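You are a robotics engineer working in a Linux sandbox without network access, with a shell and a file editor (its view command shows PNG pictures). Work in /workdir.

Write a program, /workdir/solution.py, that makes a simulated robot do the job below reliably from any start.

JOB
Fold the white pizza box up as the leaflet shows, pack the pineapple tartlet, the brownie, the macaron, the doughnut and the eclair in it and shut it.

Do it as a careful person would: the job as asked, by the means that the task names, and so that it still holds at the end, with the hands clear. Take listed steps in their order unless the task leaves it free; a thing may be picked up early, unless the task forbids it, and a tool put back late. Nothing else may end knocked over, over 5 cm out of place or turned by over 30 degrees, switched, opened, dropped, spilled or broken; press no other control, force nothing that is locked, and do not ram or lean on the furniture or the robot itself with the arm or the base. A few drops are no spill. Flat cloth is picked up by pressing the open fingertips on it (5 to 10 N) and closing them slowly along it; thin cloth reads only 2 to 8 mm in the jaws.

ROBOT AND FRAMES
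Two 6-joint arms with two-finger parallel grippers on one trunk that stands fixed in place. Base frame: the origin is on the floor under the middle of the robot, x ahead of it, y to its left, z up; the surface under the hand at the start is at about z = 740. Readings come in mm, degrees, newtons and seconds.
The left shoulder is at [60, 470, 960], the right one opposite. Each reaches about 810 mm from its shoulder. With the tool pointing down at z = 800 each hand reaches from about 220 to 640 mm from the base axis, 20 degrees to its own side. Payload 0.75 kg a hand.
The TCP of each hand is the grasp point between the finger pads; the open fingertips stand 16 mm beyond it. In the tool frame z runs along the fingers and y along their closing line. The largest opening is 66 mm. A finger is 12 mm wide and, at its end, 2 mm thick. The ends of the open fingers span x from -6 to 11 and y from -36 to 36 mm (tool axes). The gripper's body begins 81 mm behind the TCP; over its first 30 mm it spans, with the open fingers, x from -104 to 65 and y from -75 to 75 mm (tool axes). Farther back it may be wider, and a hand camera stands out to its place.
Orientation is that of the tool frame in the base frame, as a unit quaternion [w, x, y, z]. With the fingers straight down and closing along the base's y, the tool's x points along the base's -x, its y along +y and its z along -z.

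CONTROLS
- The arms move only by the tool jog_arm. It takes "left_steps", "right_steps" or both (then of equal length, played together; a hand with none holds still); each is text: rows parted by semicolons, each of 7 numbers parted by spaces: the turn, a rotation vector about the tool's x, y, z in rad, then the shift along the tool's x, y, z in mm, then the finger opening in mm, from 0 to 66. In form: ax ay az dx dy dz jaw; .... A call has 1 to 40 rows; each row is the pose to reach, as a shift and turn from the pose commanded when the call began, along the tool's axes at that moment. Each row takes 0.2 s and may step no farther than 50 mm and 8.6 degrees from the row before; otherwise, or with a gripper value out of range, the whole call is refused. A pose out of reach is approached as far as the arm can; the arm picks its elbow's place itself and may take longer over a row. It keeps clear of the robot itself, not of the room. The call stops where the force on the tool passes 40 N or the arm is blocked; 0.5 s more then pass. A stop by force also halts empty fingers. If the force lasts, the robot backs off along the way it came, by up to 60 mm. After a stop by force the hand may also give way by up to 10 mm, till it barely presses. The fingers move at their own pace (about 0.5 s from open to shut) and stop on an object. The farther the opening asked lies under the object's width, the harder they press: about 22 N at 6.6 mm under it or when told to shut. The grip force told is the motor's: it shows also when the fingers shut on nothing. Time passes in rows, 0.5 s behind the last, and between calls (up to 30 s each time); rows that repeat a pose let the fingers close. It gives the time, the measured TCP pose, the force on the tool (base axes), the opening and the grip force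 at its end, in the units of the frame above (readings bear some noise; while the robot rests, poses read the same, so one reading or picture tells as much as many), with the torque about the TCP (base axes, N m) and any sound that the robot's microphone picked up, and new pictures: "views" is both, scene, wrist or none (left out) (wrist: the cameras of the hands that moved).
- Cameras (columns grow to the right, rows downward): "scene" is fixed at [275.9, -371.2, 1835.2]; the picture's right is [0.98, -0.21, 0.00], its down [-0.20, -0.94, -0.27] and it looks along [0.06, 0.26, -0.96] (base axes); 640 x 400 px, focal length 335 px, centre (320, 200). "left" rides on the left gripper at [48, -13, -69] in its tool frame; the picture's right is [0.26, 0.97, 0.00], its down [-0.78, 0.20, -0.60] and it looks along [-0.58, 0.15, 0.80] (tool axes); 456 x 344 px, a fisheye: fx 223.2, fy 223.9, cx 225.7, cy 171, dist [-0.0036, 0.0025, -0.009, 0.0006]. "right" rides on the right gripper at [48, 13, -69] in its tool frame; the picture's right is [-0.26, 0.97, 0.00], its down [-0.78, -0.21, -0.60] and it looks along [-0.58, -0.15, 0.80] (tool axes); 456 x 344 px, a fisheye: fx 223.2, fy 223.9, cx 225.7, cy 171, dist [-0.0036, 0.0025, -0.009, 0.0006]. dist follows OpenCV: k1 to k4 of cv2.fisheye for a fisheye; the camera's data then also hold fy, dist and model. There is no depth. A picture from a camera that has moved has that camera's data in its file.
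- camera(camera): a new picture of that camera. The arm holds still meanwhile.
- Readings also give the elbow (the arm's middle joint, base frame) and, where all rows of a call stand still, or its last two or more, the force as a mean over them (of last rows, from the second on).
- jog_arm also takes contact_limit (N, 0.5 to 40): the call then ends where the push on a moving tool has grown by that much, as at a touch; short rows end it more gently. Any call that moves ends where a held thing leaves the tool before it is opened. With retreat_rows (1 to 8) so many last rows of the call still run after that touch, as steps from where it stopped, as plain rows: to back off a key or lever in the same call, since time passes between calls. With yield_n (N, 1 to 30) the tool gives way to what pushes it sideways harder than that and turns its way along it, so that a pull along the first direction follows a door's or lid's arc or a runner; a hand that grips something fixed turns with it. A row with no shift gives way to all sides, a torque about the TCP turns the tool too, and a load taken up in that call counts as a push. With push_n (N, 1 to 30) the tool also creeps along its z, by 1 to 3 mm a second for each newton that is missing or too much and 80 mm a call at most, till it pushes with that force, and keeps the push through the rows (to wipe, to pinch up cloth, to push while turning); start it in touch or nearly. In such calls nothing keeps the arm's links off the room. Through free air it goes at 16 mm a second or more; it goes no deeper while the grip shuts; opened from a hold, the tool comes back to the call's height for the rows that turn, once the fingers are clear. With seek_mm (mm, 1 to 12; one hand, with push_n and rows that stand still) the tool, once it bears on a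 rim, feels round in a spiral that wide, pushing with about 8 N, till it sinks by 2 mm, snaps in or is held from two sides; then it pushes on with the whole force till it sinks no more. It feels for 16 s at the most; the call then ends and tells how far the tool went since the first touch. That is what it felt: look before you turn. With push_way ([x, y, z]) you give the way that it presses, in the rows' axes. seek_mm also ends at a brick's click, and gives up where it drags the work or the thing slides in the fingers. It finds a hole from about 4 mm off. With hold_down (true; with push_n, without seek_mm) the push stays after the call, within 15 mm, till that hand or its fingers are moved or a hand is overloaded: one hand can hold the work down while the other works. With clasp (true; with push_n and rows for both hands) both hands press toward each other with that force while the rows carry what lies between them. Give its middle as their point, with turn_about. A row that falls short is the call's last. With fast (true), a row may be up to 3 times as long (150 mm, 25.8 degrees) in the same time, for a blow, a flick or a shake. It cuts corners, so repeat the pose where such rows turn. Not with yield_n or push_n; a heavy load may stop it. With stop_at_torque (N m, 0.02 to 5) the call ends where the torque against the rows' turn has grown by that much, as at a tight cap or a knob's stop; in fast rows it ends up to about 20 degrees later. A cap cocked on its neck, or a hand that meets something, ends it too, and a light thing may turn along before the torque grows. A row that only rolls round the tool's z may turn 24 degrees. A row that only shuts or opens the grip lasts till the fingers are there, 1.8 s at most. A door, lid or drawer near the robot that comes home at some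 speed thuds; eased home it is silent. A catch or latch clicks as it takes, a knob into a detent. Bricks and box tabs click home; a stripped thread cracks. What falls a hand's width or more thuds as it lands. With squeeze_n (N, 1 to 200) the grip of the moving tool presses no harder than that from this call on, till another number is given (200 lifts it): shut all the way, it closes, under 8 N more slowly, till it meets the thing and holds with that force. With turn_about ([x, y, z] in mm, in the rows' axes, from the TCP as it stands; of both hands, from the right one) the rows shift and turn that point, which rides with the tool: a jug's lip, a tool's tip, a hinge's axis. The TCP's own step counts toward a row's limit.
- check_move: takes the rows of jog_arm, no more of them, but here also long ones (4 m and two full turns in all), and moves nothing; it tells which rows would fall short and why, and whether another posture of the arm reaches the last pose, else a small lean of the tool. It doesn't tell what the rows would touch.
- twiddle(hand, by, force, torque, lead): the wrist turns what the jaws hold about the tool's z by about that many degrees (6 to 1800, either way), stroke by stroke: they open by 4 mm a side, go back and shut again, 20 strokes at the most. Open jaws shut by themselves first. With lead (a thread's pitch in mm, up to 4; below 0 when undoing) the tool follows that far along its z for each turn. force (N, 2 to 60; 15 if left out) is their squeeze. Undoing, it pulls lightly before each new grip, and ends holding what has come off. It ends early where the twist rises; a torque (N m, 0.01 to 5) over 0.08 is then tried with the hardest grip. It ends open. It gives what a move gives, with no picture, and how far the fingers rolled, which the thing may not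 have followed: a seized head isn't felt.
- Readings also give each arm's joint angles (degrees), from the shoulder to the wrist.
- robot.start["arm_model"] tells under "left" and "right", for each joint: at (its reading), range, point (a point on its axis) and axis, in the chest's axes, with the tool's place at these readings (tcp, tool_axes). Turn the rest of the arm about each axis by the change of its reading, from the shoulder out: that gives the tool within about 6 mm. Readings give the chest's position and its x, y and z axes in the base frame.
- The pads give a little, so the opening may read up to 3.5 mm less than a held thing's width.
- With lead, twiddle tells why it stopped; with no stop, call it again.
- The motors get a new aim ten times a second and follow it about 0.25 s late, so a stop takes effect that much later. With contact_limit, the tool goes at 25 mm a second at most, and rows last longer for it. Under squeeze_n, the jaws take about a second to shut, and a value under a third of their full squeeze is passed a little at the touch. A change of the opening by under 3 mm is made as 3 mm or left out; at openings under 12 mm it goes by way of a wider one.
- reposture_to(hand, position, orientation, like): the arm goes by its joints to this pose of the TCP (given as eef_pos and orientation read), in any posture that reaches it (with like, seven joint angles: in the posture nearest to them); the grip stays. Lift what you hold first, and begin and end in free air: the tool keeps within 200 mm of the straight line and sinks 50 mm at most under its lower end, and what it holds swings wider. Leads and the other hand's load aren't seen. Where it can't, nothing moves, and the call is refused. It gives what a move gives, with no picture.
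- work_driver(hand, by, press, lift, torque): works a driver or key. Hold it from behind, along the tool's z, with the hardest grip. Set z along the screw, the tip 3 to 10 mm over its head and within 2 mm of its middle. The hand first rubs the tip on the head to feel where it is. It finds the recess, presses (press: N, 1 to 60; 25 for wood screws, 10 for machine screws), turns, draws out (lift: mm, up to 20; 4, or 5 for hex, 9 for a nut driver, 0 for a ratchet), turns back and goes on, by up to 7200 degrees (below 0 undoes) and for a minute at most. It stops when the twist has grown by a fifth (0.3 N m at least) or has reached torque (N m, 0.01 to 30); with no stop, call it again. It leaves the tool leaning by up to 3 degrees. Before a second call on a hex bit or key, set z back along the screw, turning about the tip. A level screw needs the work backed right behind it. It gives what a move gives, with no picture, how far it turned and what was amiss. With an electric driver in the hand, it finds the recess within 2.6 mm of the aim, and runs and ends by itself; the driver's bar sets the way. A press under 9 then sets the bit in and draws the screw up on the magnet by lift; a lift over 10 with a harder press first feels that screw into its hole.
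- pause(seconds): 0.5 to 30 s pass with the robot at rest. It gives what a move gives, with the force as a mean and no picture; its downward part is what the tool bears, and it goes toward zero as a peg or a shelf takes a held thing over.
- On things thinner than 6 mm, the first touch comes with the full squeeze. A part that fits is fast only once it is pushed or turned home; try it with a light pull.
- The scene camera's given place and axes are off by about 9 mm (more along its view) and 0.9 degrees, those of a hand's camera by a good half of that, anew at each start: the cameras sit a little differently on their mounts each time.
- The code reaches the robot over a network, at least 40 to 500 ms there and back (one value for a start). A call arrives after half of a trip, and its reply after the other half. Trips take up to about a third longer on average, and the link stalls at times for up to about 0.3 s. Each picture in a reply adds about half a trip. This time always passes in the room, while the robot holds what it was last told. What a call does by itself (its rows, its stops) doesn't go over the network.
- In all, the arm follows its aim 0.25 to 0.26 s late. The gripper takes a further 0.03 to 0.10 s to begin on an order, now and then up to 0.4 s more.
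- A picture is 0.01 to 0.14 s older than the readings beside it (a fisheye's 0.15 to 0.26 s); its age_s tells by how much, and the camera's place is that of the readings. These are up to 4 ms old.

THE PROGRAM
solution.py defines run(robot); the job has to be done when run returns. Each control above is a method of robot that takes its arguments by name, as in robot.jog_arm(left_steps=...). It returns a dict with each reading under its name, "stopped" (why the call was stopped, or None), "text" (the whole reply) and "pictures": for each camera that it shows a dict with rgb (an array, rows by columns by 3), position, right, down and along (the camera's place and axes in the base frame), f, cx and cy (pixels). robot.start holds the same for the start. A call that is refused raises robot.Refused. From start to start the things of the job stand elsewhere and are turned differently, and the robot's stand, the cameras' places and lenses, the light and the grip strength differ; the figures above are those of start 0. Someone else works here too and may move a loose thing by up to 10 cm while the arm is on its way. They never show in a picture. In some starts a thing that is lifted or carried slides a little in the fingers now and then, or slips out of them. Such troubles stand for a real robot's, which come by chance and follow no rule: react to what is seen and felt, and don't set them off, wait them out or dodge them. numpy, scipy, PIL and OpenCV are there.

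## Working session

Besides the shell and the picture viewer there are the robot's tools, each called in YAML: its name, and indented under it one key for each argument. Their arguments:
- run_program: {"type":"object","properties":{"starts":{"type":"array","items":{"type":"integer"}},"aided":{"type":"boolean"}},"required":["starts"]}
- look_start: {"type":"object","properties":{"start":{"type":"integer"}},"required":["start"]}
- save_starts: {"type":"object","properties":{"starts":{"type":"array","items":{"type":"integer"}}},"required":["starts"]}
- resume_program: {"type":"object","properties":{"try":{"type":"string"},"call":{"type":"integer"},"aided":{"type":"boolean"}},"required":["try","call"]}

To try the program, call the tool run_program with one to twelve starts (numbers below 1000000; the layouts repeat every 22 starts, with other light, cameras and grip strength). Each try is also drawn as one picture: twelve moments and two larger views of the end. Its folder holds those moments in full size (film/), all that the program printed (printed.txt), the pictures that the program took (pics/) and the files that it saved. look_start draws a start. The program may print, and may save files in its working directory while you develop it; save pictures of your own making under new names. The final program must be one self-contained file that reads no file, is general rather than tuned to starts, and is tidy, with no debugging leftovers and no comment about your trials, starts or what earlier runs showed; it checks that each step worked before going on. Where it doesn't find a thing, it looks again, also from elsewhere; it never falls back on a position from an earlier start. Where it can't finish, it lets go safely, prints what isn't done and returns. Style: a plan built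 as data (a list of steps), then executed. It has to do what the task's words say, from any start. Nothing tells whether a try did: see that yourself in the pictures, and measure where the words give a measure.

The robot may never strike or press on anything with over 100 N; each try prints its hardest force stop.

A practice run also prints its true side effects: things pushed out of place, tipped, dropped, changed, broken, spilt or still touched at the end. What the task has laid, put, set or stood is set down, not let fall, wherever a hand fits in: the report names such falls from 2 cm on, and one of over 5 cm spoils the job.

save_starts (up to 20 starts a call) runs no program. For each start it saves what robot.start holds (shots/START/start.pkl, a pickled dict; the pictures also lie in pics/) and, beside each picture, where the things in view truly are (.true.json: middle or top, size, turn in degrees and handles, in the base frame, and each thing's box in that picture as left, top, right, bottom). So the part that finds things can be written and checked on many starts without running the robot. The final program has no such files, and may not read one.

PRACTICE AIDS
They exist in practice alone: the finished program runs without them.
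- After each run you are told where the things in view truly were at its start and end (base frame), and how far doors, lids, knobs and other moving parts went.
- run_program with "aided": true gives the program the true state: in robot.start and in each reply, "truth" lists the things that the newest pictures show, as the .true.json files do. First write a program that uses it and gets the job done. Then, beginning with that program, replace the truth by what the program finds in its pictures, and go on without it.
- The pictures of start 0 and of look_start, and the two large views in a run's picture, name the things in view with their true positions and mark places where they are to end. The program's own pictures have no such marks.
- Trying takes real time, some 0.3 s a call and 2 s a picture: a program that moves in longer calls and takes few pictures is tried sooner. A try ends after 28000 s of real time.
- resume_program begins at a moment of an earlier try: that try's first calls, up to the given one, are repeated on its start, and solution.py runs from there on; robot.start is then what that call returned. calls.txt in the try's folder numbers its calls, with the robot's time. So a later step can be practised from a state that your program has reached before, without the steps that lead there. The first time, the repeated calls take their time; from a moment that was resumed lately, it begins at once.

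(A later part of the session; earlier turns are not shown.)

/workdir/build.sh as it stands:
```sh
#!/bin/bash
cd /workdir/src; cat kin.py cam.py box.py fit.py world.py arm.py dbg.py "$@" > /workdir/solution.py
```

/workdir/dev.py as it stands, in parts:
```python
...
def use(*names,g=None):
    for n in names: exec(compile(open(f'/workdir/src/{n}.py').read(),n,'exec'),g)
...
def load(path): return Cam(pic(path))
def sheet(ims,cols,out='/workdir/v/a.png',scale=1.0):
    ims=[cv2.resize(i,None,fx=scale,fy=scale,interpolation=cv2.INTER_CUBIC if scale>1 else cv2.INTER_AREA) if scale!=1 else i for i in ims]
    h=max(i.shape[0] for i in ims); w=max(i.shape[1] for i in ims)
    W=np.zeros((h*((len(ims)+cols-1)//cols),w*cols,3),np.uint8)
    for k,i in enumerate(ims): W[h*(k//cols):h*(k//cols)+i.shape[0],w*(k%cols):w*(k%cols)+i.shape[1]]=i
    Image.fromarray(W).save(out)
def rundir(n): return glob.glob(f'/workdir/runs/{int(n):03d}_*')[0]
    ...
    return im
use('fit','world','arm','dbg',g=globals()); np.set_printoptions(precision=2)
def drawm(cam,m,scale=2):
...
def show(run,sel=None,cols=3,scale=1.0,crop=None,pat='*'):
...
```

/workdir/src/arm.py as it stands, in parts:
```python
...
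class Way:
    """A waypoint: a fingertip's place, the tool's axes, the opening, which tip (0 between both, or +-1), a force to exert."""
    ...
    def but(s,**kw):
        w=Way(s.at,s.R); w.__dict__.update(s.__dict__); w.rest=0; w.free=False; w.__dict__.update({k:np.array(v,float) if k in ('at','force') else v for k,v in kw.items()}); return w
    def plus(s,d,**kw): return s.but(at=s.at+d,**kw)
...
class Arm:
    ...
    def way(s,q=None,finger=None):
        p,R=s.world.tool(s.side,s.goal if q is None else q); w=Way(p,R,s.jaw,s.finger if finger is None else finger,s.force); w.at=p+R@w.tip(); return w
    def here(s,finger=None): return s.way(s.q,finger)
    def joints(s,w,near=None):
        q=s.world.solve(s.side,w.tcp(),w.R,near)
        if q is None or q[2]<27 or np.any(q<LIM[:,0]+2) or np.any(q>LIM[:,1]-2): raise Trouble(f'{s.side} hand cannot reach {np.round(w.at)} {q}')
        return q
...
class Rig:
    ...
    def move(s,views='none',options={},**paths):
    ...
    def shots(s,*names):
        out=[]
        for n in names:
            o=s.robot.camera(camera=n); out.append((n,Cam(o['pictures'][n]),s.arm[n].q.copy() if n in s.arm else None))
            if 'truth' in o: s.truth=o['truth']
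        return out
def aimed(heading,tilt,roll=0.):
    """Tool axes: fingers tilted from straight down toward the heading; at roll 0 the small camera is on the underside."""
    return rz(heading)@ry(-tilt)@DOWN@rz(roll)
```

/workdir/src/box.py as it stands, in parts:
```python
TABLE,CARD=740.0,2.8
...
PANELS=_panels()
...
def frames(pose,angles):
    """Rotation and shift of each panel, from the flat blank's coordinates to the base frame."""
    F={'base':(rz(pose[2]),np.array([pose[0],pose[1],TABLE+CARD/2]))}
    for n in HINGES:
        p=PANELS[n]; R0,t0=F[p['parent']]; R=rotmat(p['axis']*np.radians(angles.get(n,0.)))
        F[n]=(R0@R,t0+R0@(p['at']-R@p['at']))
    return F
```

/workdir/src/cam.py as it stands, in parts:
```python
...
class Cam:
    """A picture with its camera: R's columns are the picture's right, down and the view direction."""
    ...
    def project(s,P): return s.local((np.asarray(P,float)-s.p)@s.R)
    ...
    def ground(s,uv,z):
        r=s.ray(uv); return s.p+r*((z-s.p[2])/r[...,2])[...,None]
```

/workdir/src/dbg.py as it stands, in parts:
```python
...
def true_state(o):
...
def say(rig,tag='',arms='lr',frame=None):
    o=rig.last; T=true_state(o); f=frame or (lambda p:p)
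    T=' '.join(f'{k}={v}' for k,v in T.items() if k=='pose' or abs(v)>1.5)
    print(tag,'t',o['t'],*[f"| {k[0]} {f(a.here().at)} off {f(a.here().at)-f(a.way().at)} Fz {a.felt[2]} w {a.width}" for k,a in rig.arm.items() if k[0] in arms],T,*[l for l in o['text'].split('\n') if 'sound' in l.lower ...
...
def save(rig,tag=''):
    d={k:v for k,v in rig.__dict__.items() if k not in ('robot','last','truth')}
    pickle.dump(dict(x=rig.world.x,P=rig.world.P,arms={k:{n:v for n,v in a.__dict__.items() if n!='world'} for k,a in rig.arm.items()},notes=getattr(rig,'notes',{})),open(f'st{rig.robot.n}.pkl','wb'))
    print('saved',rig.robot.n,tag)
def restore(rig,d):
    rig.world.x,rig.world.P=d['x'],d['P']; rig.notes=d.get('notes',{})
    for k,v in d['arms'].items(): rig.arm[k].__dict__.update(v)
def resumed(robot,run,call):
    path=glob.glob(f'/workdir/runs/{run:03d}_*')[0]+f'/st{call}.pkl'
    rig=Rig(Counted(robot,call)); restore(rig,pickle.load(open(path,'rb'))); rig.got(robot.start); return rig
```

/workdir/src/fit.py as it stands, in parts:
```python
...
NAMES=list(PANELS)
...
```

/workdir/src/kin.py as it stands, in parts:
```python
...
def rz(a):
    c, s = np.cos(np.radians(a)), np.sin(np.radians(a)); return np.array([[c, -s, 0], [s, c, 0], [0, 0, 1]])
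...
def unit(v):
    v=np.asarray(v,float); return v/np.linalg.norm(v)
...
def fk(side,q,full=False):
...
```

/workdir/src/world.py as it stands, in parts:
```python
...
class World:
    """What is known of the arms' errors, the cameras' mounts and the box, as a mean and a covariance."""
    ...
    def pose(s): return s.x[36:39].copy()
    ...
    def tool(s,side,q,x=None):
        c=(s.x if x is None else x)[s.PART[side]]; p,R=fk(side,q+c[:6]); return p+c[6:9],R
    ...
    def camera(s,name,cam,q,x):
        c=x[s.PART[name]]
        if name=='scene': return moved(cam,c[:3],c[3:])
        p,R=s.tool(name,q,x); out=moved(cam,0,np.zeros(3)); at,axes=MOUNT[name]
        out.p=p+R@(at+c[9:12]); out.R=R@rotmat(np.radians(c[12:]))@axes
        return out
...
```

resume_program:
  try: "012_start10"
  call: 7
  aided: true

```text
start 10: the program ran to its end; ended at 93 s after 18 calls; force stops 0; side effects: sweets box right side is still touched; picture: runs/015_start10/film.png
truly, at the start (base frame, mm): white pizza box middle [426.0, -47.0, 741.0], turned 176.0 degrees; pineapple tartlet middle [353.0, 271.0, 756.0], turned -76.0 degrees; white pizza box inside top [426.0, -49.0, 743.0], turned 176.0 degrees; brownie middle [329.0, 370.0, 755.0], turned -64.0 degrees; macaron middle [433.0, 284.0, 756.0], turned -76.0 degrees; doughnut middle [508.0, 310.0, 754.0], turned -76.0 degrees; eclair middle [449.0, 397.0, 755.0], turned -68.0 degrees; white pizza box right side middle [299.0, -37.0, 741.0], turned to 0.0 degrees (shut 90.0, open 0.0); white pizza box right front ear middle [310.0, 95.0, 741.0], turned to -0.0 degrees (shut 90.0, open 0.0); white pizza box front wall middle [436.0, 85.0, 741.0], turned to -0.0 degrees (shut 90.0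, open 0.0); white pizza box wall top middle [439.0, 113.0, 741.0], turned to -0.0 degrees (shut 90.0, open 0.0); white pizza box right back ear middle [289.0, -169.0, 741.0], turned to 0.0 degrees (shut 90.0, open 0.0); white pizza box inner wall middle [441.0, 142.0, 741.0], turned to 0.0 degrees (shut 90.0, open 0.0); baking tray middle [417.0, 338.0, 746.0], turned -76.0 degrees; white pizza box back wall middle [416.0, -179.0, 741.0], turned to -0.0 degrees (shut 90.0, open 0.0); white pizza box left side middle [553.0, -57.0, 741.0], turned to 0.0 degrees (shut 90.0, open 0.0)
truly, at the end (base frame, mm): white pizza box middle [427.0, -42.0, 742.0], turned 177.0 degrees; pineapple tartlet middle [353.0, 271.0, 756.0], turned -76.0 degrees; brownie middle [329.0, 370.0, 755.0], turned -64.0 degrees; macaron middle [433.0, 284.0, 756.0], turned -76.0 degrees; doughnut middle [508.0, 310.0, 754.0], turned -76.0 degrees; eclair middle [449.0, 397.0, 755.0], turned -68.0 degrees; white pizza box right front ear middle [308.0, 98.0, 742.0], turned to 0.3 degrees (shut 90.0, open 0.0); white pizza box right side middle [300.0, -34.0, 741.0], turned to 0.0 degrees (shut 90.0, open 0.0); white pizza box front wall middle [435.0, 90.0, 742.0], turned to 0.1 degrees (shut 90.0, open 0.0); white pizza box wall top middle [437.0, 119.0, 742.0], turned to -0.0 degrees (shut 90.0, open 0.0); white pizza box inner wall middle [438.0, 148.0, 742.0], turned to -0.0 degrees (shut 90.0, open 0.0); white pizza box right lid wing middle [294.0, -297.0, 742.0], turned to 0.1 degrees (shut 90.0, open 0.0); white pizza box lid middle [411.0, -300.0, 742.0], turned to -0.0 degrees (shut 90.0, open 0.0); white pizza box lid flap middle [404.0, -423.0, 742.0], turned to 0.0 degrees (shut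 90.0, open 0.0); white pizza box right back ear middle [292.0, -165.0, 742.0], turned to 0.0 degrees (shut 90.0, open 0.0); white pizza box back wall middle [419.0, -174.0, 742.0], turned to 0.0 degrees (shut 90.0, open 0.0)
truly, parts that move: white pizza box right side turns from 90 (shut) to 0 (open) degrees: 0 at the start, 0 to 9.8 on the way, 0 at the end; white pizza box right front ear turns from 90 (shut) to 0 (open) degrees: -0 at the start, -0 to 0.3 on the way, 0.3 at the end; white pizza box front wall turns from 90 (shut) to 0 (open) degrees: -0 at the start, -0 to 0.1 on the way, 0.1 at the end; white pizza box wall top turns from 90 (shut) to 0 (open) degrees: -0 at the start, -0 to -0 on the way, -0 at the end; white pizza box right back ear turns from 90 (shut) to 0 (open) degrees: 0 at the start, 0 to 0 on the way, 0 at the end; white pizza box inner wall turns from 90 (shut) to 0 (open) degrees: 0 at the start, 0 to 0 on the way, -0 at the end; white pizza box back wall turns from 90 (shut) to 0 (open) degrees: -0 at the start, -0 to -0 on the way, 0 at the end; white pizza box left side turns from 90 (shut) to 0 (open) degrees: 0 at the start, 0 to 0 on the way, 0 at the end
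N8 side0 lean 3 in [-91.   72.6   1.9] out [-156.1   72.5   -1. ] w 64.8 grip 0.1 tq -19.0 0.0 corner 0.0 [426.0, -48.0]
shut in [-91.4  72.    1.9] out [-152.9   71.7   -0.9] w 61.2 grip 8.0 tq -75.0 0.1 corner 0.1 [425.0, -47.0]
2 in [-105.1   70.7    2.2] out [-150.3   69.7    3.3] w 44.8 grip 0.0 tq 6.0 1.3 corner 1.2 [422.0, -45.0]
6 in [-107.2   70.9    1.8] out [-132.3   70.5    3.8] w 24.8 grip 0.0 tq -32.0 0.0 corner 0.0 [421.0, -45.0]
N8 side-25 lean 3 in [-105.7   77.1    4.6] out [-170.8   74.5    1.4] w 64.8 grip 0.0 tq 71.0 0.0 corner 0.0 [434.0, -52.0]
shut in [-109.5   75.9    3.8] out [-155.6   78.2    1.3] w 45.8 grip 5.4 tq 37.0 0.0 corner 0.0 [422.0, -49.0]
2 in [-115.3   76.9    4.1] out [-153.5   77.5    4. ] w 37.8 grip 0.8 tq -18.0 -0.0 corner -0.0 [426.0, -44.0]
6 in [-116.2   77.2    4. ] out [-137.6   77.4    4.9] w 21.0 grip 0.4 tq -49.0 -0.0 corner -0.0 [425.0, -43.0]
N8 side0 lean 4.5 in [-101.7   77.2    3. ] out [-167.1   75.2   -1. ] w 65.1 grip 0.0 tq 116.0 0.0 corner 0.0 [433.0, -49.0]
shut in [-108.3   76.     2. ] out [-162.8   74.3   -0.8] w 54.2 grip 5.7 tq 32.0 0.0 corner 0.0 [429.0, -48.0]
2 in [-113.4   76.6    1.8] out [-157.2   75.4    1.6] w 43.4 grip 0.1 tq 7.0 0.0 corner 0.0 [427.0, -48.0]
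6 in [-115.8   76.6    1.7] out [-138.6   76.1    2.9] w 22.4 grip 0.1 tq -38.0 -0.0 corner -0.0 [426.0, -48.0]
N8 side-25 lean 2 in [-102.1   75.3    4.4] out [-167.2   74.4    1.5] w 64.8 grip 0.2 tq 77.0 0.0 corner 0.0 [436.0, -53.0]
shut in [-103.5   75.5    3.8] out [-153.7   79.     1.3] w 50.0 grip 7.6 tq 25.0 0.0 corner 0.0 [426.0, -50.0]
2 in [-105.9   77.1    4.3] out [-152.7   79.2    4.3] w 46.5 grip 7.4 tq -51.0 3.3 corner 2.9 [427.0, -46.0]
6 in [-106.7   77.2    4. ] out [-152.4   79.2    7. ] w 45.5 grip 9.2 tq -90.0 6.4 corner 5.7 [428.0, -46.0]
12 in [-107.    76.2    4.2] out [-152.3   78.1   10.9] w 45.5 grip 8.5 tq -87.0 9.8 corner 8.7 [428.0, -47.0]
18 in [-106.5   78.8    3.9] out [-127.4   79.9    8.7] w 21.0 grip 0.0 tq -37.0 0.0 corner 0.0 [427.0, -42.0]
```

```bash
cd /workdir && ls runs/012*/pics && python -c "
from dev import *
show(12,None,1,3.,(60,130,400,250))"
```

```text
006_left.json
006_left.png
006_right.json
006_right.png
009_left.json
009_left.png
011_left.json
011_left.png
014_left.json
014_left.png
```

View /workdir/v/a.png

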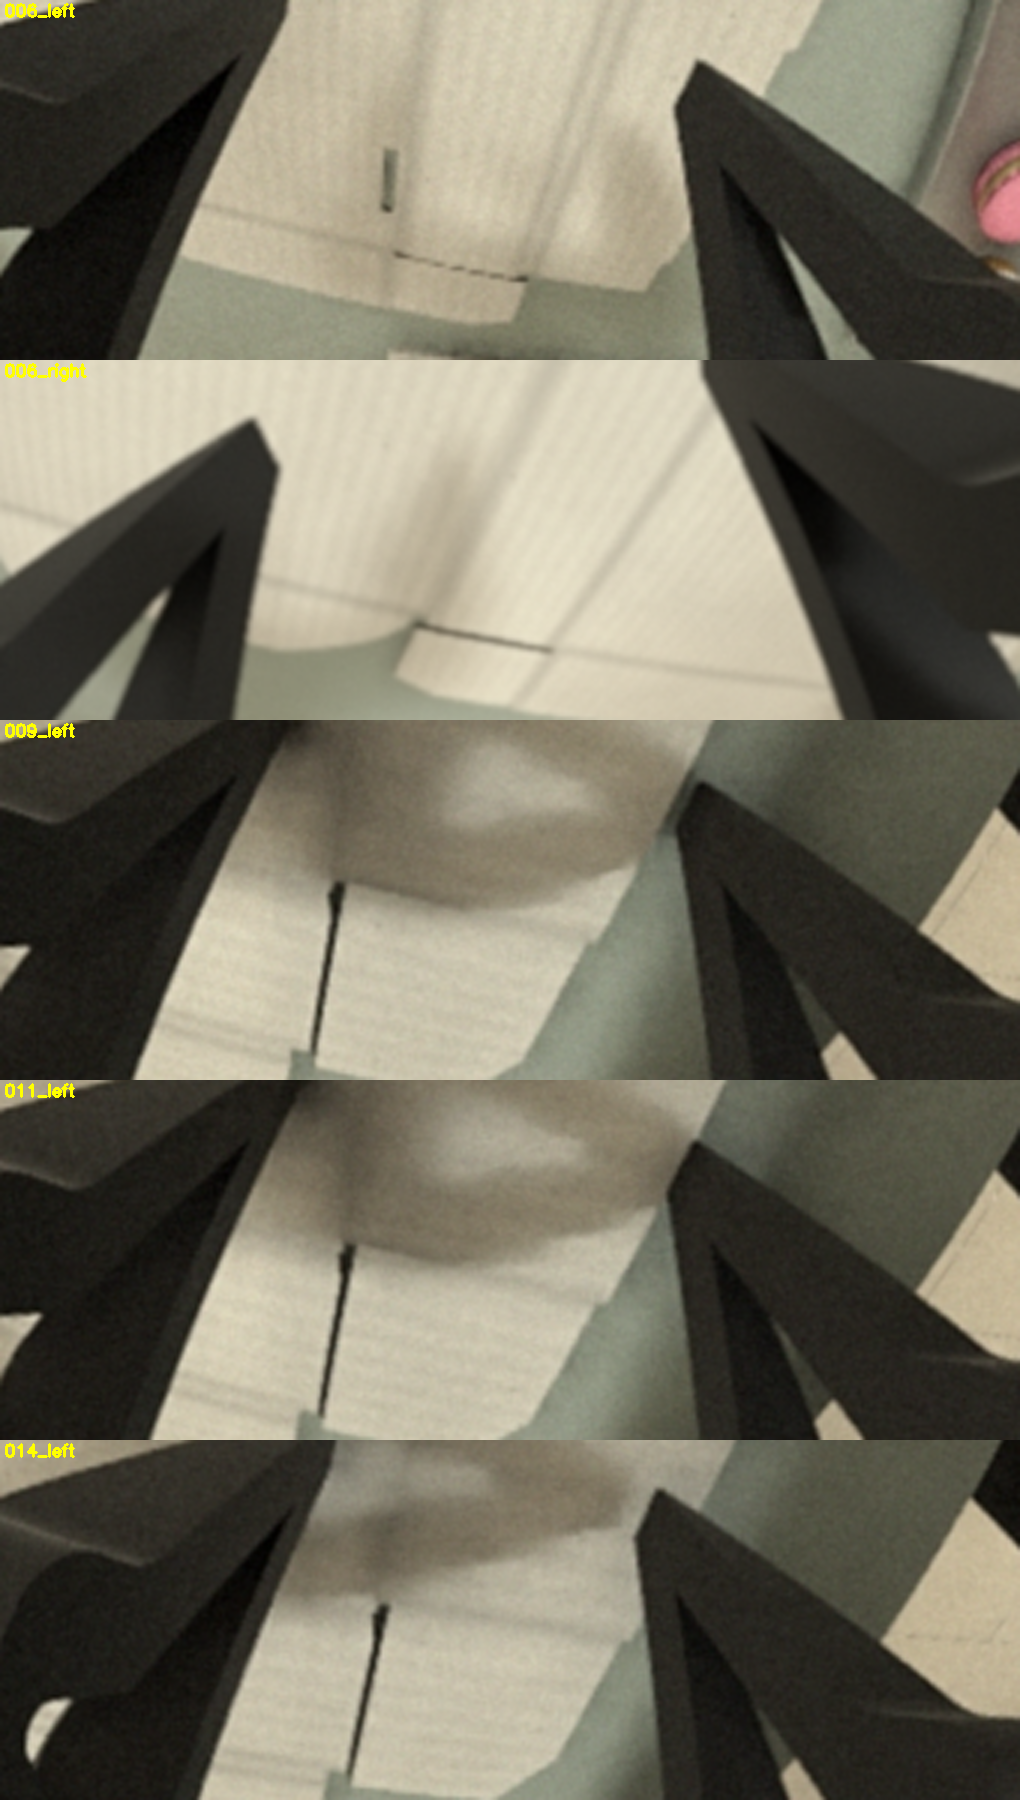

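```bash
cd /workdir && cat > /tmp/a.py <<'EOF'
from dev import *
import pickle
d=pickle.load(open('runs/012_start10/st7.pkl','rb')); W=World(); W.x=d['x']
cam=load('runs/012_start10/pics/009_left.png'); q=d['arms']['left']['q']
c=W.camera('left',cam,q,W.x)
for p in [(1020,745),(920,925),(860,1060)]:
    uv=np.array([p[0]/3+60,(p[1]-720)/3+130]); print(c.ground(uv,740))
print(W.pose)
EOF
PYTHONPATH=. python /tmp/a.py
```

```text
Traceback (most recent call last):
  File "/tmp/a.py", line 1, in <module>
    from dev import *
  File "/workdir/dev.py", line 2, in <module>
    import numpy as np, cv2
ModuleNotFoundError: No module named 'cv2'
```

```bash
cd /workdir && echo $PYTHONPATH; python - < /tmp/a.py
```

```text
[218.31   3.95 740.  ]
[215.75  49.35 740.  ]
[201.23  96.32 740.  ]
[431.46 -50.4   -4.77]
```

```bash
cd /workdir && ls runs/003*/pics runs/004*/pics runs/005*/pics | grep png | tr '\n' ' '; python -c "
from dev import *
show(4,None,4,.7)"
```

```text
000_left.png 000_right.png 000_scene.png 002_left.png 003_left.png 005_left.png 006_left.png 007_left.png 008_left.png 009_left.png 011_left.png 012_left.png 013_left.png 015_left.png 019_right.png 019_scene.png 020_right.png 020_scene.png 021_right.png 021_scene.png 022_right.png 022_scene.png 000_left.png 000_right.png 000_scene.png 000_left.png 000_right.png 000_scene.png 003_left.png 005_left.png 007_left.png 011_left.png 012_left.png 014_left.png 016_left.png 018_left.png 020_left.png 021_left.png 023_left.png 024_left.png 026_left.png 027_left.png 029_left.png 031_left.png 033_left.png 035_left.png 037_left.png 039_left.png 041_left.png 043_left.png 048_right.png 049_right.png 051_right.png 052_right.png 054_right.png 055_right.png 057_right.png 058_right.png 060_right.png 063_right.png 064_right.png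 067_right.png 068_right.png 070_right.png 073_right.png 074_right.png 075_right.png 078_right.png 081_right.png 082_right.png 083_right.png 085_right.png 093_right.png 095_right.png 098_right.png 100_right.png 103_right.png 105_right.png 108_right.png 110_right.png Traceback (most recent call last):
  File "<string>", line 3, in <module>
    show(4,None,4,.7)
    ~~~~^^^^^^^^^^^^^
  File "/workdir/dev.py", line 57, in show
    sheet(ims,cols)
    ~~~~~^^^^^^^^^^
  File "/workdir/dev.py", line 13, in sheet
    h=max(i.shape[0] for i in ims); w=max(i.shape[1] for i in ims)
ValueError: max() iterable argument is empty
```

View /workdir/v/a.png

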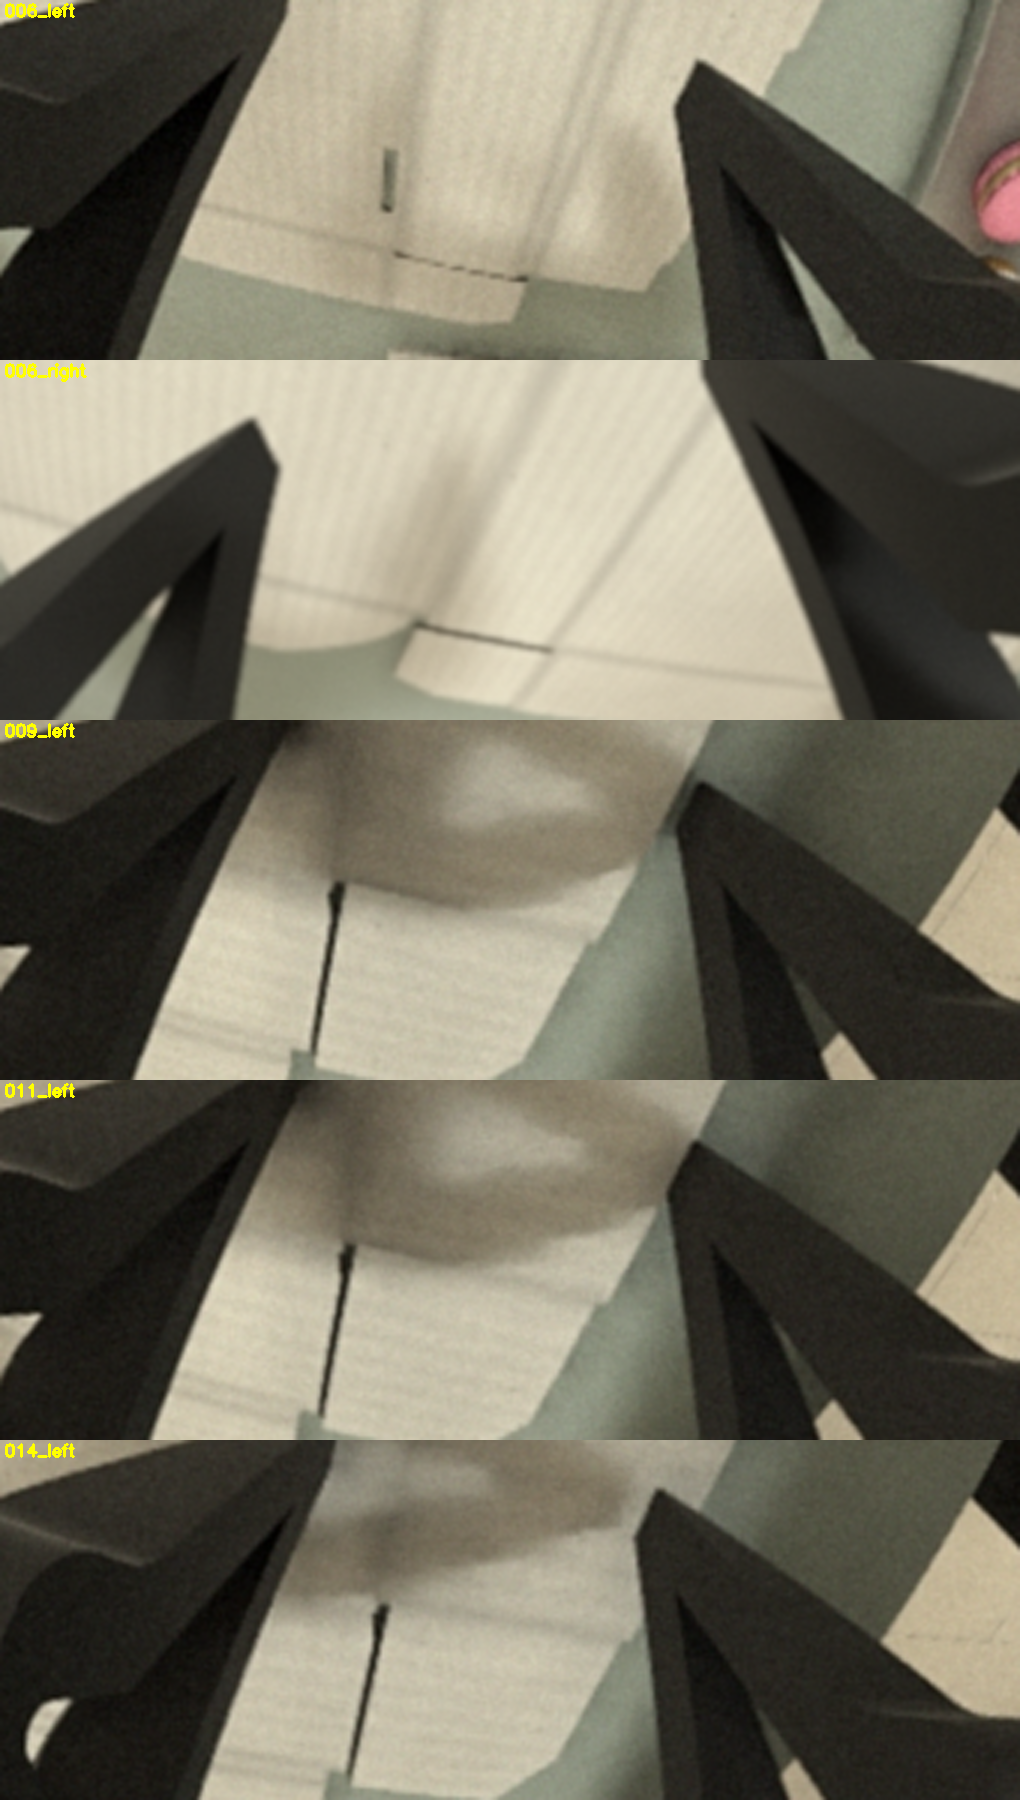

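```bash
cd /workdir && cat > src/e7.py <<'EOF'
def run(robot):
    rig=resumed(robot,6,5); robot=rig.robot; W=rig.world; L,R=rig.arm['left'],rig.arm['right']
    out=[]
    rig.move(left=Way([380,200,860],aimed(-40,0,0),66,free=True),right=Way([380,-150,930],aimed(90,60,180-10),66,free=True))
    for roll,jaw in ((0,66),(0,0),(90,66),(-45,66),(-90,66)):
        rig.move(left=Way([380,90,800],aimed(-90,0,roll),jaw,free=True,rest=2),right=Way([380,-130,900],aimed(80,55,0),66,free=True))
        (n,cam,q),=rig.shots('right'); c=W.camera(n,cam,q,W.x); out.append((c.__dict__,W.tool('left',L.q),L.width,L.q))
    pickle.dump(out,open('hand.pkl','wb'))
EOF
sed -i 's/aimed(90,60,180-10)/aimed(80,55,0)/' src/e7.py; ./build.sh e7.py
```

```text
(no output)
```

resume_program:
  try: "006_start10"
  call: 5

```text
start 10: the program ran to its end; ended at 36 s after 11 calls; force stops 0; side effects: none; picture: runs/016_start10/film.png
truly, at the start (base frame, mm): white pizza box middle [426.0, -47.0, 741.0], turned 176.0 degrees; pineapple tartlet middle [353.0, 271.0, 756.0], turned -76.0 degrees; white pizza box inside top [426.0, -49.0, 743.0], turned 176.0 degrees; brownie middle [329.0, 370.0, 755.0], turned -64.0 degrees; macaron middle [433.0, 284.0, 756.0], turned -76.0 degrees; doughnut middle [508.0, 310.0, 754.0], turned -76.0 degrees; eclair middle [449.0, 397.0, 755.0], turned -68.0 degrees; white pizza box right side middle [299.0, -37.0, 741.0], turned to 0.0 degrees (shut 90.0, open 0.0); white pizza box right front ear middle [310.0, 95.0, 741.0], turned to -0.0 degrees (shut 90.0, open 0.0); white pizza box front wall middle [436.0, 85.0, 741.0], turned to -0.0 degrees (shut 90.0, open 0.0); white pizza box wall top middle [439.0, 113.0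, 741.0], turned to -0.0 degrees (shut 90.0, open 0.0); white pizza box right back ear middle [289.0, -169.0, 741.0], turned to 0.0 degrees (shut 90.0, open 0.0); white pizza box inner wall middle [441.0, 142.0, 741.0], turned to 0.0 degrees (shut 90.0, open 0.0); baking tray middle [417.0, 338.0, 746.0], turned -76.0 degrees; white pizza box back wall middle [416.0, -179.0, 741.0], turned to -0.0 degrees (shut 90.0, open 0.0); white pizza box left side middle [553.0, -57.0, 741.0], turned to 0.0 degrees (shut 90.0, open 0.0)
truly, at the end (base frame, mm): white pizza box middle [426.0, -47.0, 741.0], turned 176.0 degrees; pineapple tartlet middle [353.0, 271.0, 756.0], turned -76.0 degrees; white pizza box inside top [426.0, -49.0, 743.0], turned 176.0 degrees; brownie middle [329.0, 370.0, 755.0], turned -64.0 degrees; macaron middle [433.0, 284.0, 756.0], turned -76.0 degrees; doughnut middle [508.0, 310.0, 754.0], turned -76.0 degrees; eclair middle [449.0, 397.0, 755.0], turned -68.0 degrees; white pizza box front wall middle [436.0, 85.0, 741.0], turned to -0.0 degrees (shut 90.0, open 0.0); white pizza box wall top middle [439.0, 113.0, 741.0], turned to -0.0 degrees (shut 90.0, open 0.0); white pizza box right front ear middle [310.0, 95.0, 741.0], turned to -0.0 degrees (shut 90.0, open 0.0); white pizza box inner wall middle [441.0, 142.0, 741.0], turned to 0.0 degrees (shut 90.0, open 0.0); white pizza box right side middle [299.0, -37.0, 741.0], turned to 0.0 degrees (shut 90.0, open 0.0); white pizza box back wall middle [416.0, -179.0, 741.0], turned to -0.0 degrees (shut 90.0, open 0.0); white pizza box right back ear middle [289.0, -169.0, 741.0], turned to 0.0 degrees (shut 90.0, open 0.0); white pizza box left front ear middle [563.0, 75.0, 741.0],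 turned to -0.0 degrees (shut 90.0, open 0.0); white pizza box lid middle [406.0, -306.0, 741.0], turned to 0.0 degrees (shut 90.0, open 0.0)
truly, parts that move: white pizza box right side turns from 90 (shut) to 0 (open) degrees: 0 at the start, 0 to 0 on the way, 0 at the end; white pizza box right front ear turns from 90 (shut) to 0 (open) degrees: -0 at the start, -0 to -0 on the way, -0 at the end; white pizza box front wall turns from 90 (shut) to 0 (open) degrees: -0 at the start, -0 to -0 on the way, -0 at the end; white pizza box wall top turns from 90 (shut) to 0 (open) degrees: -0 at the start, -0 to -0 on the way, -0 at the end; white pizza box right back ear turns from 90 (shut) to 0 (open) degrees: 0 at the start, 0 to 0 on the way, 0 at the end; white pizza box inner wall turns from 90 (shut) to 0 (open) degrees: 0 at the start, 0 to 0 on the way, 0 at the end; white pizza box back wall turns from 90 (shut) to 0 (open) degrees: -0 at the start, -0 to -0 on the way, -0 at the end; white pizza box left side turns from 90 (shut) to 0 (open) degrees: 0 at the start, 0 to 0 on the way, 0 at the end
```

```bash
cd /workdir && cat > src/hand.py <<'EOF'
def block(x,y,z): return np.array([(a,b,c) for a in x for b in y for c in z],float)
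def hand_parts(jaw):
    """The hand as convex pieces, each given by its corners (tool axes)."""
    finger=np.vstack([block((-1.8,7.8),(0,2.4),(15.6,)),block((-22,20),(5.5,27),(-42,)),block((-22,20),(8,38),(-81,))])+[0,jaw/2,0]
    return [finger,finger*[1,-1,1],block((-32,32),(-58,58),(-112,-81)),block((-32,32),(-32,32),(-215,-112)),
            block((-112,-30),(-23,23),(-135,-90)),block((28,65),(-28,28),(-100,-62))]
EOF
cat > /tmp/a.py <<'EOF'
from dev import *
from scipy.spatial import ConvexHull
use('hand',g=globals())
D=pickle.load(open('runs/016_start10/hand.pkl','rb')); ims=[]
for d,(p,R),w,q in [D[i] for i in (0,1,2,4)]:
    c=Cam.__new__(Cam); c.__dict__.update(d); s=2
    im=cv2.resize((255*(c.rgb/255.)**.55).astype(np.uint8),None,fx=s,fy=s,interpolation=cv2.INTER_CUBIC)
    for V in hand_parts(w):
        P=V@R.T+p; P=np.vstack([np.linspace(a,b,8) for a in P for b in P]); uv=(c.project(P)+.5)*s-.5
        cv2.polylines(im,[cv2.convexHull(uv.astype(np.int32))],True,(255,0,0),1)
    ims.append(im[:460,130:780])
sheet(ims,2)
EOF
python - < /tmp/a.py
```

```text
(no output)
```

View /workdir/v/a.png

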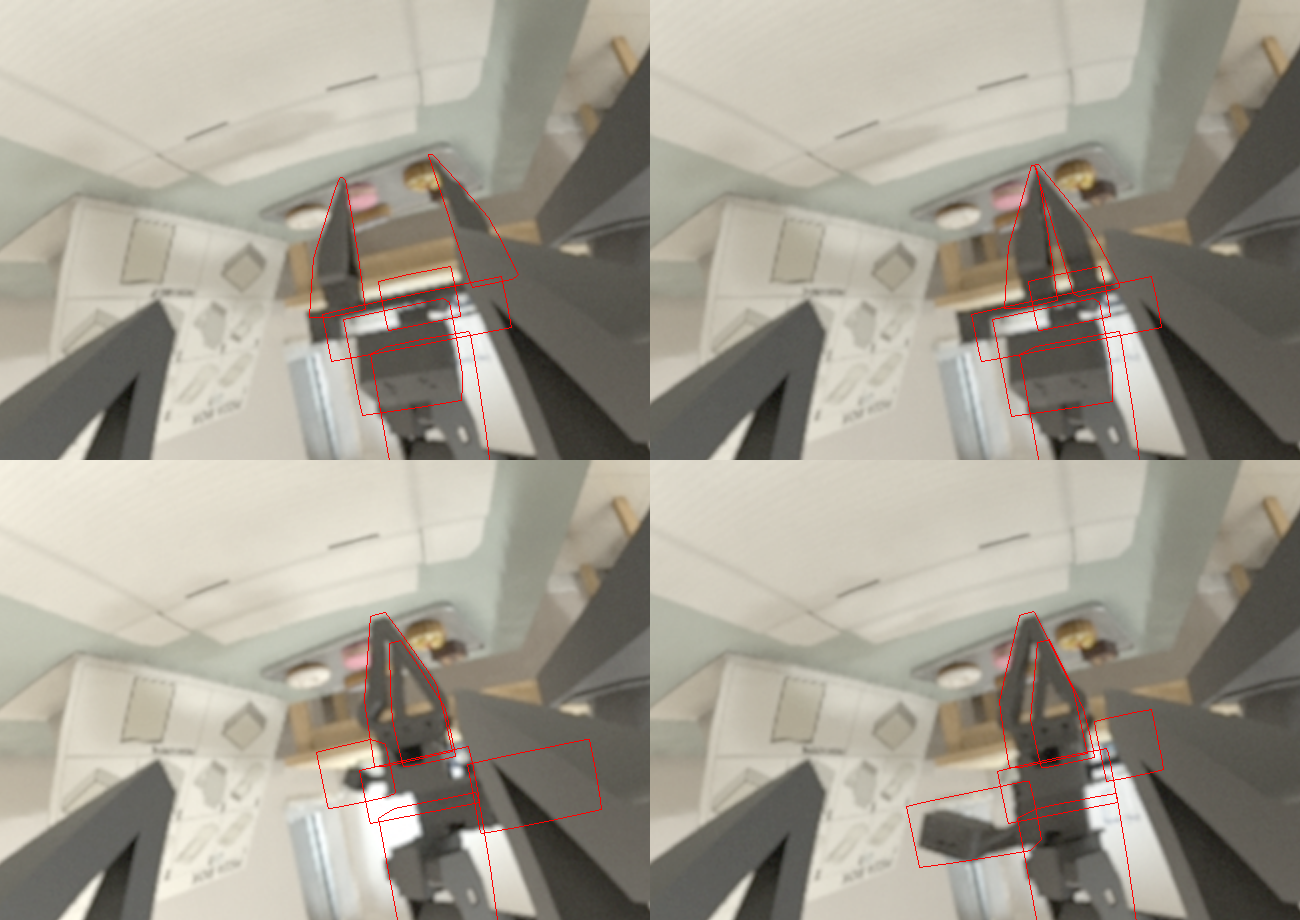

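```bash
cd /workdir && cat > src/hand.py <<'EOF'
from scipy.spatial import ConvexHull
from functools import lru_cache
def block(x,y,z): return np.array([(a,b,c) for a in x for b in y for c in z],float)
class Solid:
    """A convex body: its faces, and points along its edges."""
    def __init__(s,corners,step=6.):
        h=ConvexHull(corners); s.faces=np.unique(h.equations.round(5),axis=0)
        on=np.abs(corners@s.faces[:,:3].T+s.faces[:,3])<.02
        s.points=np.vstack([np.linspace(corners[i],corners[j],2+int(np.linalg.norm(corners[i]-corners[j])/step))
                            for i in h.vertices for j in h.vertices if i<j and (on[i]&on[j]).sum()>1])
        s.middle=corners.mean(0); s.size=np.linalg.norm(corners-s.middle,axis=1).max()
def gap(A,B,far=40.):
    """The least distance between two lists of (solid, rotation, shift), with the pair's numbers."""
    best=(far,None,None)
    for i,a in enumerate(A):
        for j,b in enumerate(B):
            if np.linalg.norm(a[1]@a[0].middle+a[2]-b[1]@b[0].middle-b[2])>a[0].size+b[0].size+best[0]: continue
            for (s,R,t),(s2,R2,t2) in ((a,b),(b,a)):
                d=(((s.points@R.T+t-t2)@R2)@s2.faces[:,:3].T+s2.faces[:,3]).max(1).min()
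                if d<best[0]: best=(d,i,j)
    return best
FINGER=np.vstack([block((-1.8,7.8),(0,2.4),(15.6,)),block((-22,20),(5.5,27),(-42,)),block((-22,20),(8,38),(-81,))])
FINGERS=[Solid(FINGER,3.),Solid(FINGER*[1,-1,1],3.)]
PALM=[Solid(block((-28,28),(-75,75),(-112,-81))),Solid(block((-34,34),(-34,34),(-225,-112)),12.),Solid(block((-112,-30),(-23,23),(-140,-96))),Solid(block((28,65),(-28,28),(-100,-60)))]
FOREARM=Solid(block((0,300),(-32,32),(-30,30)),12.)
PARTS=['finger+','finger-','rail','wrist','mount','camera','forearm']
def hand_solids(p,R,jaw): return [(f,R,p+R[:,1]*s*jaw/2) for f,s in zip(FINGERS,(1,-1))]+[(s,R,p) for s in PALM]
def arm_solids(world,side,q,jaw):
    c=world.x[world.PART[side]]; p,R,pts,ax=fk(side,q+c[:6],True); x=unit(pts[3]-pts[2])
    return hand_solids(p+c[6:9],R,jaw)+[(FOREARM,np.array([x,ax[2],np.cross(x,ax[2])]).T,pts[2]+c[6:9])]
SLABS={n:Solid(np.vstack([p['poly']+[0,0,z] for z in (-CARD/2,CARD/2)]),4.) for n,p in PANELS.items()}
def box_solids(pose,angles,names=NAMES):
    F=frames(pose,angles); return [(SLABS[n],*F[n]) for n in names]
PLATFORM=[(Solid(block((-100,170),(-610,610),(790,833)),10.),np.eye(3),np.zeros(3))]
EOF
cat >> src/dbg.py <<'EOF'
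def clearance(rig,ways):
    """ways: side -> Way. Prints the gaps between the hands and to the platform."""
    S={k:arm_solids(rig.world,k,rig.arm[k].joints(w),w.jaw) for k,w in ways.items()}
    out=[(k,round(d),PARTS[i]) for k in S for d,i,j in [gap(S[k],PLATFORM)] if i is not None]
    if len(S)==2:
        d,i,j=gap(S['left'],S['right'])
        if i is not None: out.append((round(d),PARTS[i],PARTS[j]))
    return out
EOF
sed -i 's/world.py arm.py/world.py arm.py hand.py/' build.sh; sed -i "s/use('fit','world','arm','dbg'/use('fit','world','arm','hand','dbg'/" dev.py
cat >> dev.py <<'EOF'
class Fake:
    def __init__(s,start=0): s.start=pickle.load(open(f'/workdir/shots/{start}/start.pkl','rb'))
def fake(run=None,call=None):
    rig=Rig(Fake())
    if run: restore(rig,pickle.load(open(rundir(run)+f'/st{call}.pkl','rb')))
    return rig
EOF
python - <<'EOF'
from dev import *
rig=fake(6,5); W=rig.world
B=lambda u,v,z:np.r_[W.pose[:2],TABLE]+rz(W.pose[2])@[u,v,z]; yaw=W.pose[2]
Rw=aimed(yaw,6,-90); f=-np.sign(Rw[2,1])
for hu,hv,h,t,r,j,v in ((20,20,55,35,0,66,20),(60,50,60,45,0,0,60),(60,50,60,45,90,0,60),(70,60,60,50,0,0,60),(40,40,60,40,0,0,70)):
  for u,z in ((-158,0),(-125,30),(-90,30)):
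    try: print(hu,hv,h,t,r,u,clearance(rig,dict(left=Way(B(u,v,z),Rw,66,f),right=Way(B(hu,hv,3),aimed(h,t,r),j))))
    except Trouble as e: print(e)
EOF
```

```text
20 20 55 35 0 -158 [(-12, 'rail', 'rail')]
20 20 55 35 0 -125 [(-15, 'finger-', 'rail')]
20 20 55 35 0 -90 [(-21, 'rail', 'mount')]
60 50 60 45 0 -158 [(22, 'rail', 'rail')]
60 50 60 45 0 -125 [(9, 'finger-', 'rail')]
60 50 60 45 0 -90 [(-1, 'camera', 'rail')]
60 50 60 45 90 -158 [(29, 'rail', 'camera')]
60 50 60 45 90 -125 [(19, 'finger-', 'camera')]
60 50 60 45 90 -90 [(1, 'finger-', 'camera')]
70 60 60 50 0 -158 [(23, 'rail', 'rail')]
70 60 60 50 0 -125 [(12, 'finger-', 'rail')]
70 60 60 50 0 -90 [(1, 'finger-', 'rail')]
40 40 60 40 0 -158 [(14, 'rail', 'rail')]
40 40 60 40 0 -125 [(10, 'finger-', 'rail')]
40 40 60 40 0 -90 [(-11, 'camera', 'rail')]
```

```bash
cd /workdir && cat > src/e5.py <<'EOF'
def run(robot):
    rig=resumed(robot,6,5); robot=rig.robot; W=rig.world; L,R=rig.arm['left'],rig.arm['right']
    B=lambda u,v,z:np.r_[W.pose[:2],TABLE]+rz(W.pose[2])@[u,v,z]
    inv=lambda p:rz(-W.pose[2])@(p-np.r_[W.pose[:2],TABLE])
    yaw=W.pose[2]; Rb=rz(yaw); off=W.pose-[426,-47,-4]
    def tell(tag):
        T=true_state(rig.last); P=T['pose']; W.x[36:39]=off+[P[0],P[1],P[3]]; a=T.get('sideN',0)
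        print(tag,inv(L.here().at),'off',inv(L.here().at)-inv(L.way().at),'F',Rb.T@L.felt,a,'corner %.1f'%(51.2*np.sin(np.radians(a))),P)
    hold=Way(B(40,55,6),aimed(60,45,0),0)
    Rw=aimed(yaw,6,-90); f=-np.sign(Rw[2,1])
    w=Way(B(-160,70,0),Rw,66,f); print(clearance(rig,dict(left=w,right=hold)))
    rig.move(right=[hold.plus([0,0,30],free=True),hold.but(speed=40),hold.but(force=(0,0,-20),rest=2)],left=[w.plus([0,0,60],free=True),w.plus([0,0,15])]); say(rig,'hold','lr',inv)
    w=Way(B(-157,70,0),Rw,66,f)
    rig.move(left=[w.but(speed=30),w.but(force=(0,0,-4),rest=2)]); tell('down'); save(rig)
    for k,F in enumerate((3,5)):
        w=w.but(at=B(-153,70,0),force=Rb@[F,0,-3],speed=30,rest=2)
        rig.move(left=[w],right=hold.but(force=Rb@[-F/2,0,-20])); tell(f'push {F}')
    for a in (0,3,6,9,12,16,20,25,30,38,45):
        s,k=np.sin(np.radians(a)),np.cos(np.radians(a))
        rig.move(left=[w.but(at=B(-101.6-51*k,70,51*s),force=Rb@[5 if a<25 else 4 if a<40 else 3,0,0],rest=1)]); tell(a)
        if true_state(rig.last)['sideN']<a/3-2: break
    save(rig)
EOF
./build.sh e5.py
```

```text
(no output)
```

resume_program:
  try: "006_start10"
  call: 5
  aided: true

```text
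start 10: the program ran to its end; ended at 38 s after 13 calls; force stops 0; side effects: sweets box is still touched; picture: runs/017_start10/film.png
truly, at the start (base frame, mm): white pizza box middle [426.0, -47.0, 741.0], turned 176.0 degrees; pineapple tartlet middle [353.0, 271.0, 756.0], turned -76.0 degrees; white pizza box inside top [426.0, -49.0, 743.0], turned 176.0 degrees; brownie middle [329.0, 370.0, 755.0], turned -64.0 degrees; macaron middle [433.0, 284.0, 756.0], turned -76.0 degrees; doughnut middle [508.0, 310.0, 754.0], turned -76.0 degrees; eclair middle [449.0, 397.0, 755.0], turned -68.0 degrees; white pizza box right side middle [299.0, -37.0, 741.0], turned to 0.0 degrees (shut 90.0, open 0.0); white pizza box right front ear middle [310.0, 95.0, 741.0], turned to -0.0 degrees (shut 90.0, open 0.0); white pizza box front wall middle [436.0, 85.0, 741.0], turned to -0.0 degrees (shut 90.0, open 0.0); white pizza box wall top middle [439.0, 113.0, 741.0], turned to -0.0 degrees (shut 90.0, open 0.0); white pizza box right back ear middle [289.0, -169.0, 741.0], turned to 0.0 degrees (shut 90.0, open 0.0); white pizza box inner wall middle [441.0, 142.0, 741.0], turned to 0.0 degrees (shut 90.0, open 0.0); baking tray middle [417.0, 338.0, 746.0], turned -76.0 degrees; white pizza box back wall middle [416.0, -179.0, 741.0], turned to -0.0 degrees (shut 90.0, open 0.0); white pizza box left side middle [553.0, -57.0, 741.0], turned to 0.0 degrees (shut 90.0, open 0.0)
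truly, at the end (base frame, mm): white pizza box middle [436.0, -47.0, 741.0], turned 164.0 degrees; pineapple tartlet middle [353.0, 271.0, 756.0], turned -76.0 degrees; white pizza box inside top [436.0, -48.0, 743.0], turned 164.0 degrees; brownie middle [329.0, 370.0, 755.0], turned -64.0 degrees; macaron middle [433.0, 284.0, 756.0], turned -76.0 degrees; doughnut middle [508.0, 310.0, 754.0], turned -76.0 degrees; eclair middle [449.0, 397.0, 755.0], turned -68.0 degrees; white pizza box right front ear middle [351.0, 116.0, 742.0], turned to 0.1 degrees (shut 90.0, open 0.0); white pizza box front wall middle [473.0, 80.0, 742.0], turned to 0.4 degrees (shut 90.0, open 0.0); white pizza box right side middle [314.0, -12.0, 742.0], turned to 1.9 degrees (shut 90.0, open 0.0); white pizza box left side middle [558.0, -82.0, 742.0], turned to 0.4 degrees (shut 90.0, open 0.0); white pizza box wall top middle [481.0, 108.0, 742.0], turned to -0.0 degrees (shut 90.0, open 0.0); white pizza box inner wall middle [489.0, 135.0, 742.0], turned to -0.0 degrees (shut 90.0, open 0.0); white pizza box left front ear middle [595.0, 45.0, 742.0], turned to 0.4 degrees (shut 90.0, open 0.0); white pizza box back wall middle [399.0, -174.0, 741.0], turned to 0.0 degrees (shut 90.0, open 0.0); white pizza box left back ear middle [521.0, -209.0, 742.0], turned to 0.4 degrees (shut 90.0, open 0.0)
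truly, parts that move: white pizza box right side turns from 90 (shut) to 0 (open) degrees: 0 at the start, 0 to 17.1 on the way, 1.9 at the end; white pizza box right front ear turns from 90 (shut) to 0 (open) degrees: -0 at the start, -0 to 0.1 on the way, 0.1 at the end; white pizza box front wall turns from 90 (shut) to 0 (open) degrees: -0 at the start, -0 to 0.4 on the way, 0.4 at the end; white pizza box wall top turns from 90 (shut) to 0 (open) degrees: -0 at the start, -0 to -0 on the way, -0 at the end; white pizza box right back ear turns from 90 (shut) to 0 (open) degrees: 0 at the start, 0 to 0 on the way, 0 at the end; white pizza box inner wall turns from 90 (shut) to 0 (open) degrees: 0 at the start, 0 to 0 on the way, -0 at the end; white pizza box back wall turns from 90 (shut) to 0 (open) degrees: -0 at the start, -0 to -0 on the way, 0 at the end; white pizza box left side turns from 90 (shut) to 0 (open) degrees: 0 at the start, 0 to 0.4 on the way, 0.4 at the end
[(10, 'rail', 'rail')]
hold t 22.5 | l [-160.6   69.5   12.7] off [-0.6 -0.5 -2.3] Fz 3.2 w 65.1 | r [38.6 52.6  7.1] off [-1.4 -2.4  1.1] Fz 18.6 w 0.0 pose=[425.0, -49.0, 741.0, -4.0, 0]
down [-155.7   72.6   -1.2] off [ 0.5  0.5 -1.2] F [ 3.5 -6.2 10.2] 0.0 corner 0.0 [425.0, -49.0, 741.0, -4.0, 0]
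saved 7 
push 3 [-153.2   72.8   -0.8] off [-0.2  2.8 -0.8] F [-20.6  10.1   7.9] 0.0 corner 0.0 [425.0, -49.0, 741.0, -4.0, 0]
push 5 [-153.1   73.    -0.8] off [ 4.2  4.9 -0.8] F [-17.   -4.7  -4.1] 0.2 corner 0.2 [428.0, -50.0, 741.0, -5.0, 0]
0 [-153.4   70.6   -0.6] off [ 0.4  3.3 -0.6] F [-22.5   0.6  -6.1] 0.6 corner 0.5 [428.0, -50.0, 741.0, -6.0, 0]
3 [-153.7   71.8   -0.6] off [-0.2  1.9 -3.2] F [-11.5 -15.8  -7.1] 0.7 corner 0.6 [429.0, -50.0, 741.0, -6.0, 0]
6 [-153.4   73.     0. ] off [ 1.1  5.8 -5.3] F [-18.5  -2.8  -7.8] 1.2 corner 1.1 [430.0, -50.0, 741.0, -7.0, 0]
9 [-154.3   70.7    2.9] off [ 0.8  7.2 -5. ] F [-10.9 -13.3  -7.9] 4.4 corner 3.9 [431.0, -49.0, 741.0, -9.0, 0]
12 [-152.7   73.4    5.6] off [ 1.9  6.4 -5. ] F [ -9.4 -15.4  -8.4] 7.3 corner 6.5 [433.0, -49.0, 741.0, -10.0, 0]
16 [-152.9   71.1    8.5] off [ 0.8  7.6 -5.6] F [-22.9   2.8  -8.5] 10.8 corner 9.6 [434.0, -48.0, 741.0, -12.0, 0]
20 [-153.3   72.2   10.6] off [ 1.6 10.7 -6.9] F [-12.4  -8.5  -7.8] 13.0 corner 11.5 [436.0, -48.0, 741.0, -15.0, 0]
25 [-152.6   71.1   14.4] off [-3.9  4.6 -7.2] F [ -8.1 -14.4  -7.8] 17.1 corner 15.1 [436.0, -47.0, 741.0, -16.0, 0]
30 [-125.1   89.3   29.6] off [20.7 19.3  4.1] F [-1.2  0.8 -5.6] 1.9 corner 1.7 [436.0, -47.0, 741.0, -16.0, 0]
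saved 18
```

```bash
cd /workdir && cat >> src/dbg.py <<'EOF'
_got=Rig.got
def _logged(s,o):
    _got(s,o)
    with open('log.txt','a') as f:
        for k,a in s.arm.items(): f.write(' '.join(map(str,[o['t'],int(k=='left'),*a.q,*a.cmd,*a.felt,*o[k+'_torque']]))+'\n')
    return o
Rig.got=_logged
EOF
cat > src/e5.py <<'EOF'
def run(robot):
    rig=resumed(robot,17,18); robot=rig.robot; W=rig.world; L,R=rig.arm['left'],rig.arm['right']
    B=lambda u,v,z:np.r_[W.pose[:2],TABLE]+rz(W.pose[2])@[u,v,z]
    inv=lambda p:rz(-W.pose[2])@(p-np.r_[W.pose[:2],TABLE])
    off=W.pose-[436,-47,-16]
    def tell(tag):
        T=true_state(rig.last); P=T['pose']; W.x[36:39]=off+[P[0],P[1],P[3]]; a=T.get('sideN',0)
        print(tag,inv(L.here().at),'off',inv(L.here().at)-inv(L.way().at),'F',Rb.T@L.felt,a,'corner %.1f'%(51.2*np.sin(np.radians(a))),P)
    yaw=W.pose[2]; Rb=rz(yaw)
    Rw=aimed(yaw,20,-90); f=-np.sign(Rw[2,1])
    w=Way(B(-160,55,0),Rw,66,f); print(clearance(rig,dict(left=w,right=R.way())))
    rig.move(left=[L.way().but(force=(0,0,0)),w.plus([0,0,30]),w.plus([0,0,10],rest=1)],right=R.way().but(force=(0,0,-20))); tell('over')
    w=Way(B(-158,55,0),Rw,66,f)
    rig.move(left=[w.but(speed=30),w.but(force=(0,0,-4),rest=2)]); tell('down'); save(rig)
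    for u in (-150,-145,-140,-135,-130,-120,-110):
        rig.move(left=[w.but(at=B(u,55,0),force=(0,0,-3),speed=30,rest=1)]); tell(f'push {u}')
    save(rig)
EOF
./build.sh e5.py
```

```text
(no output)
```

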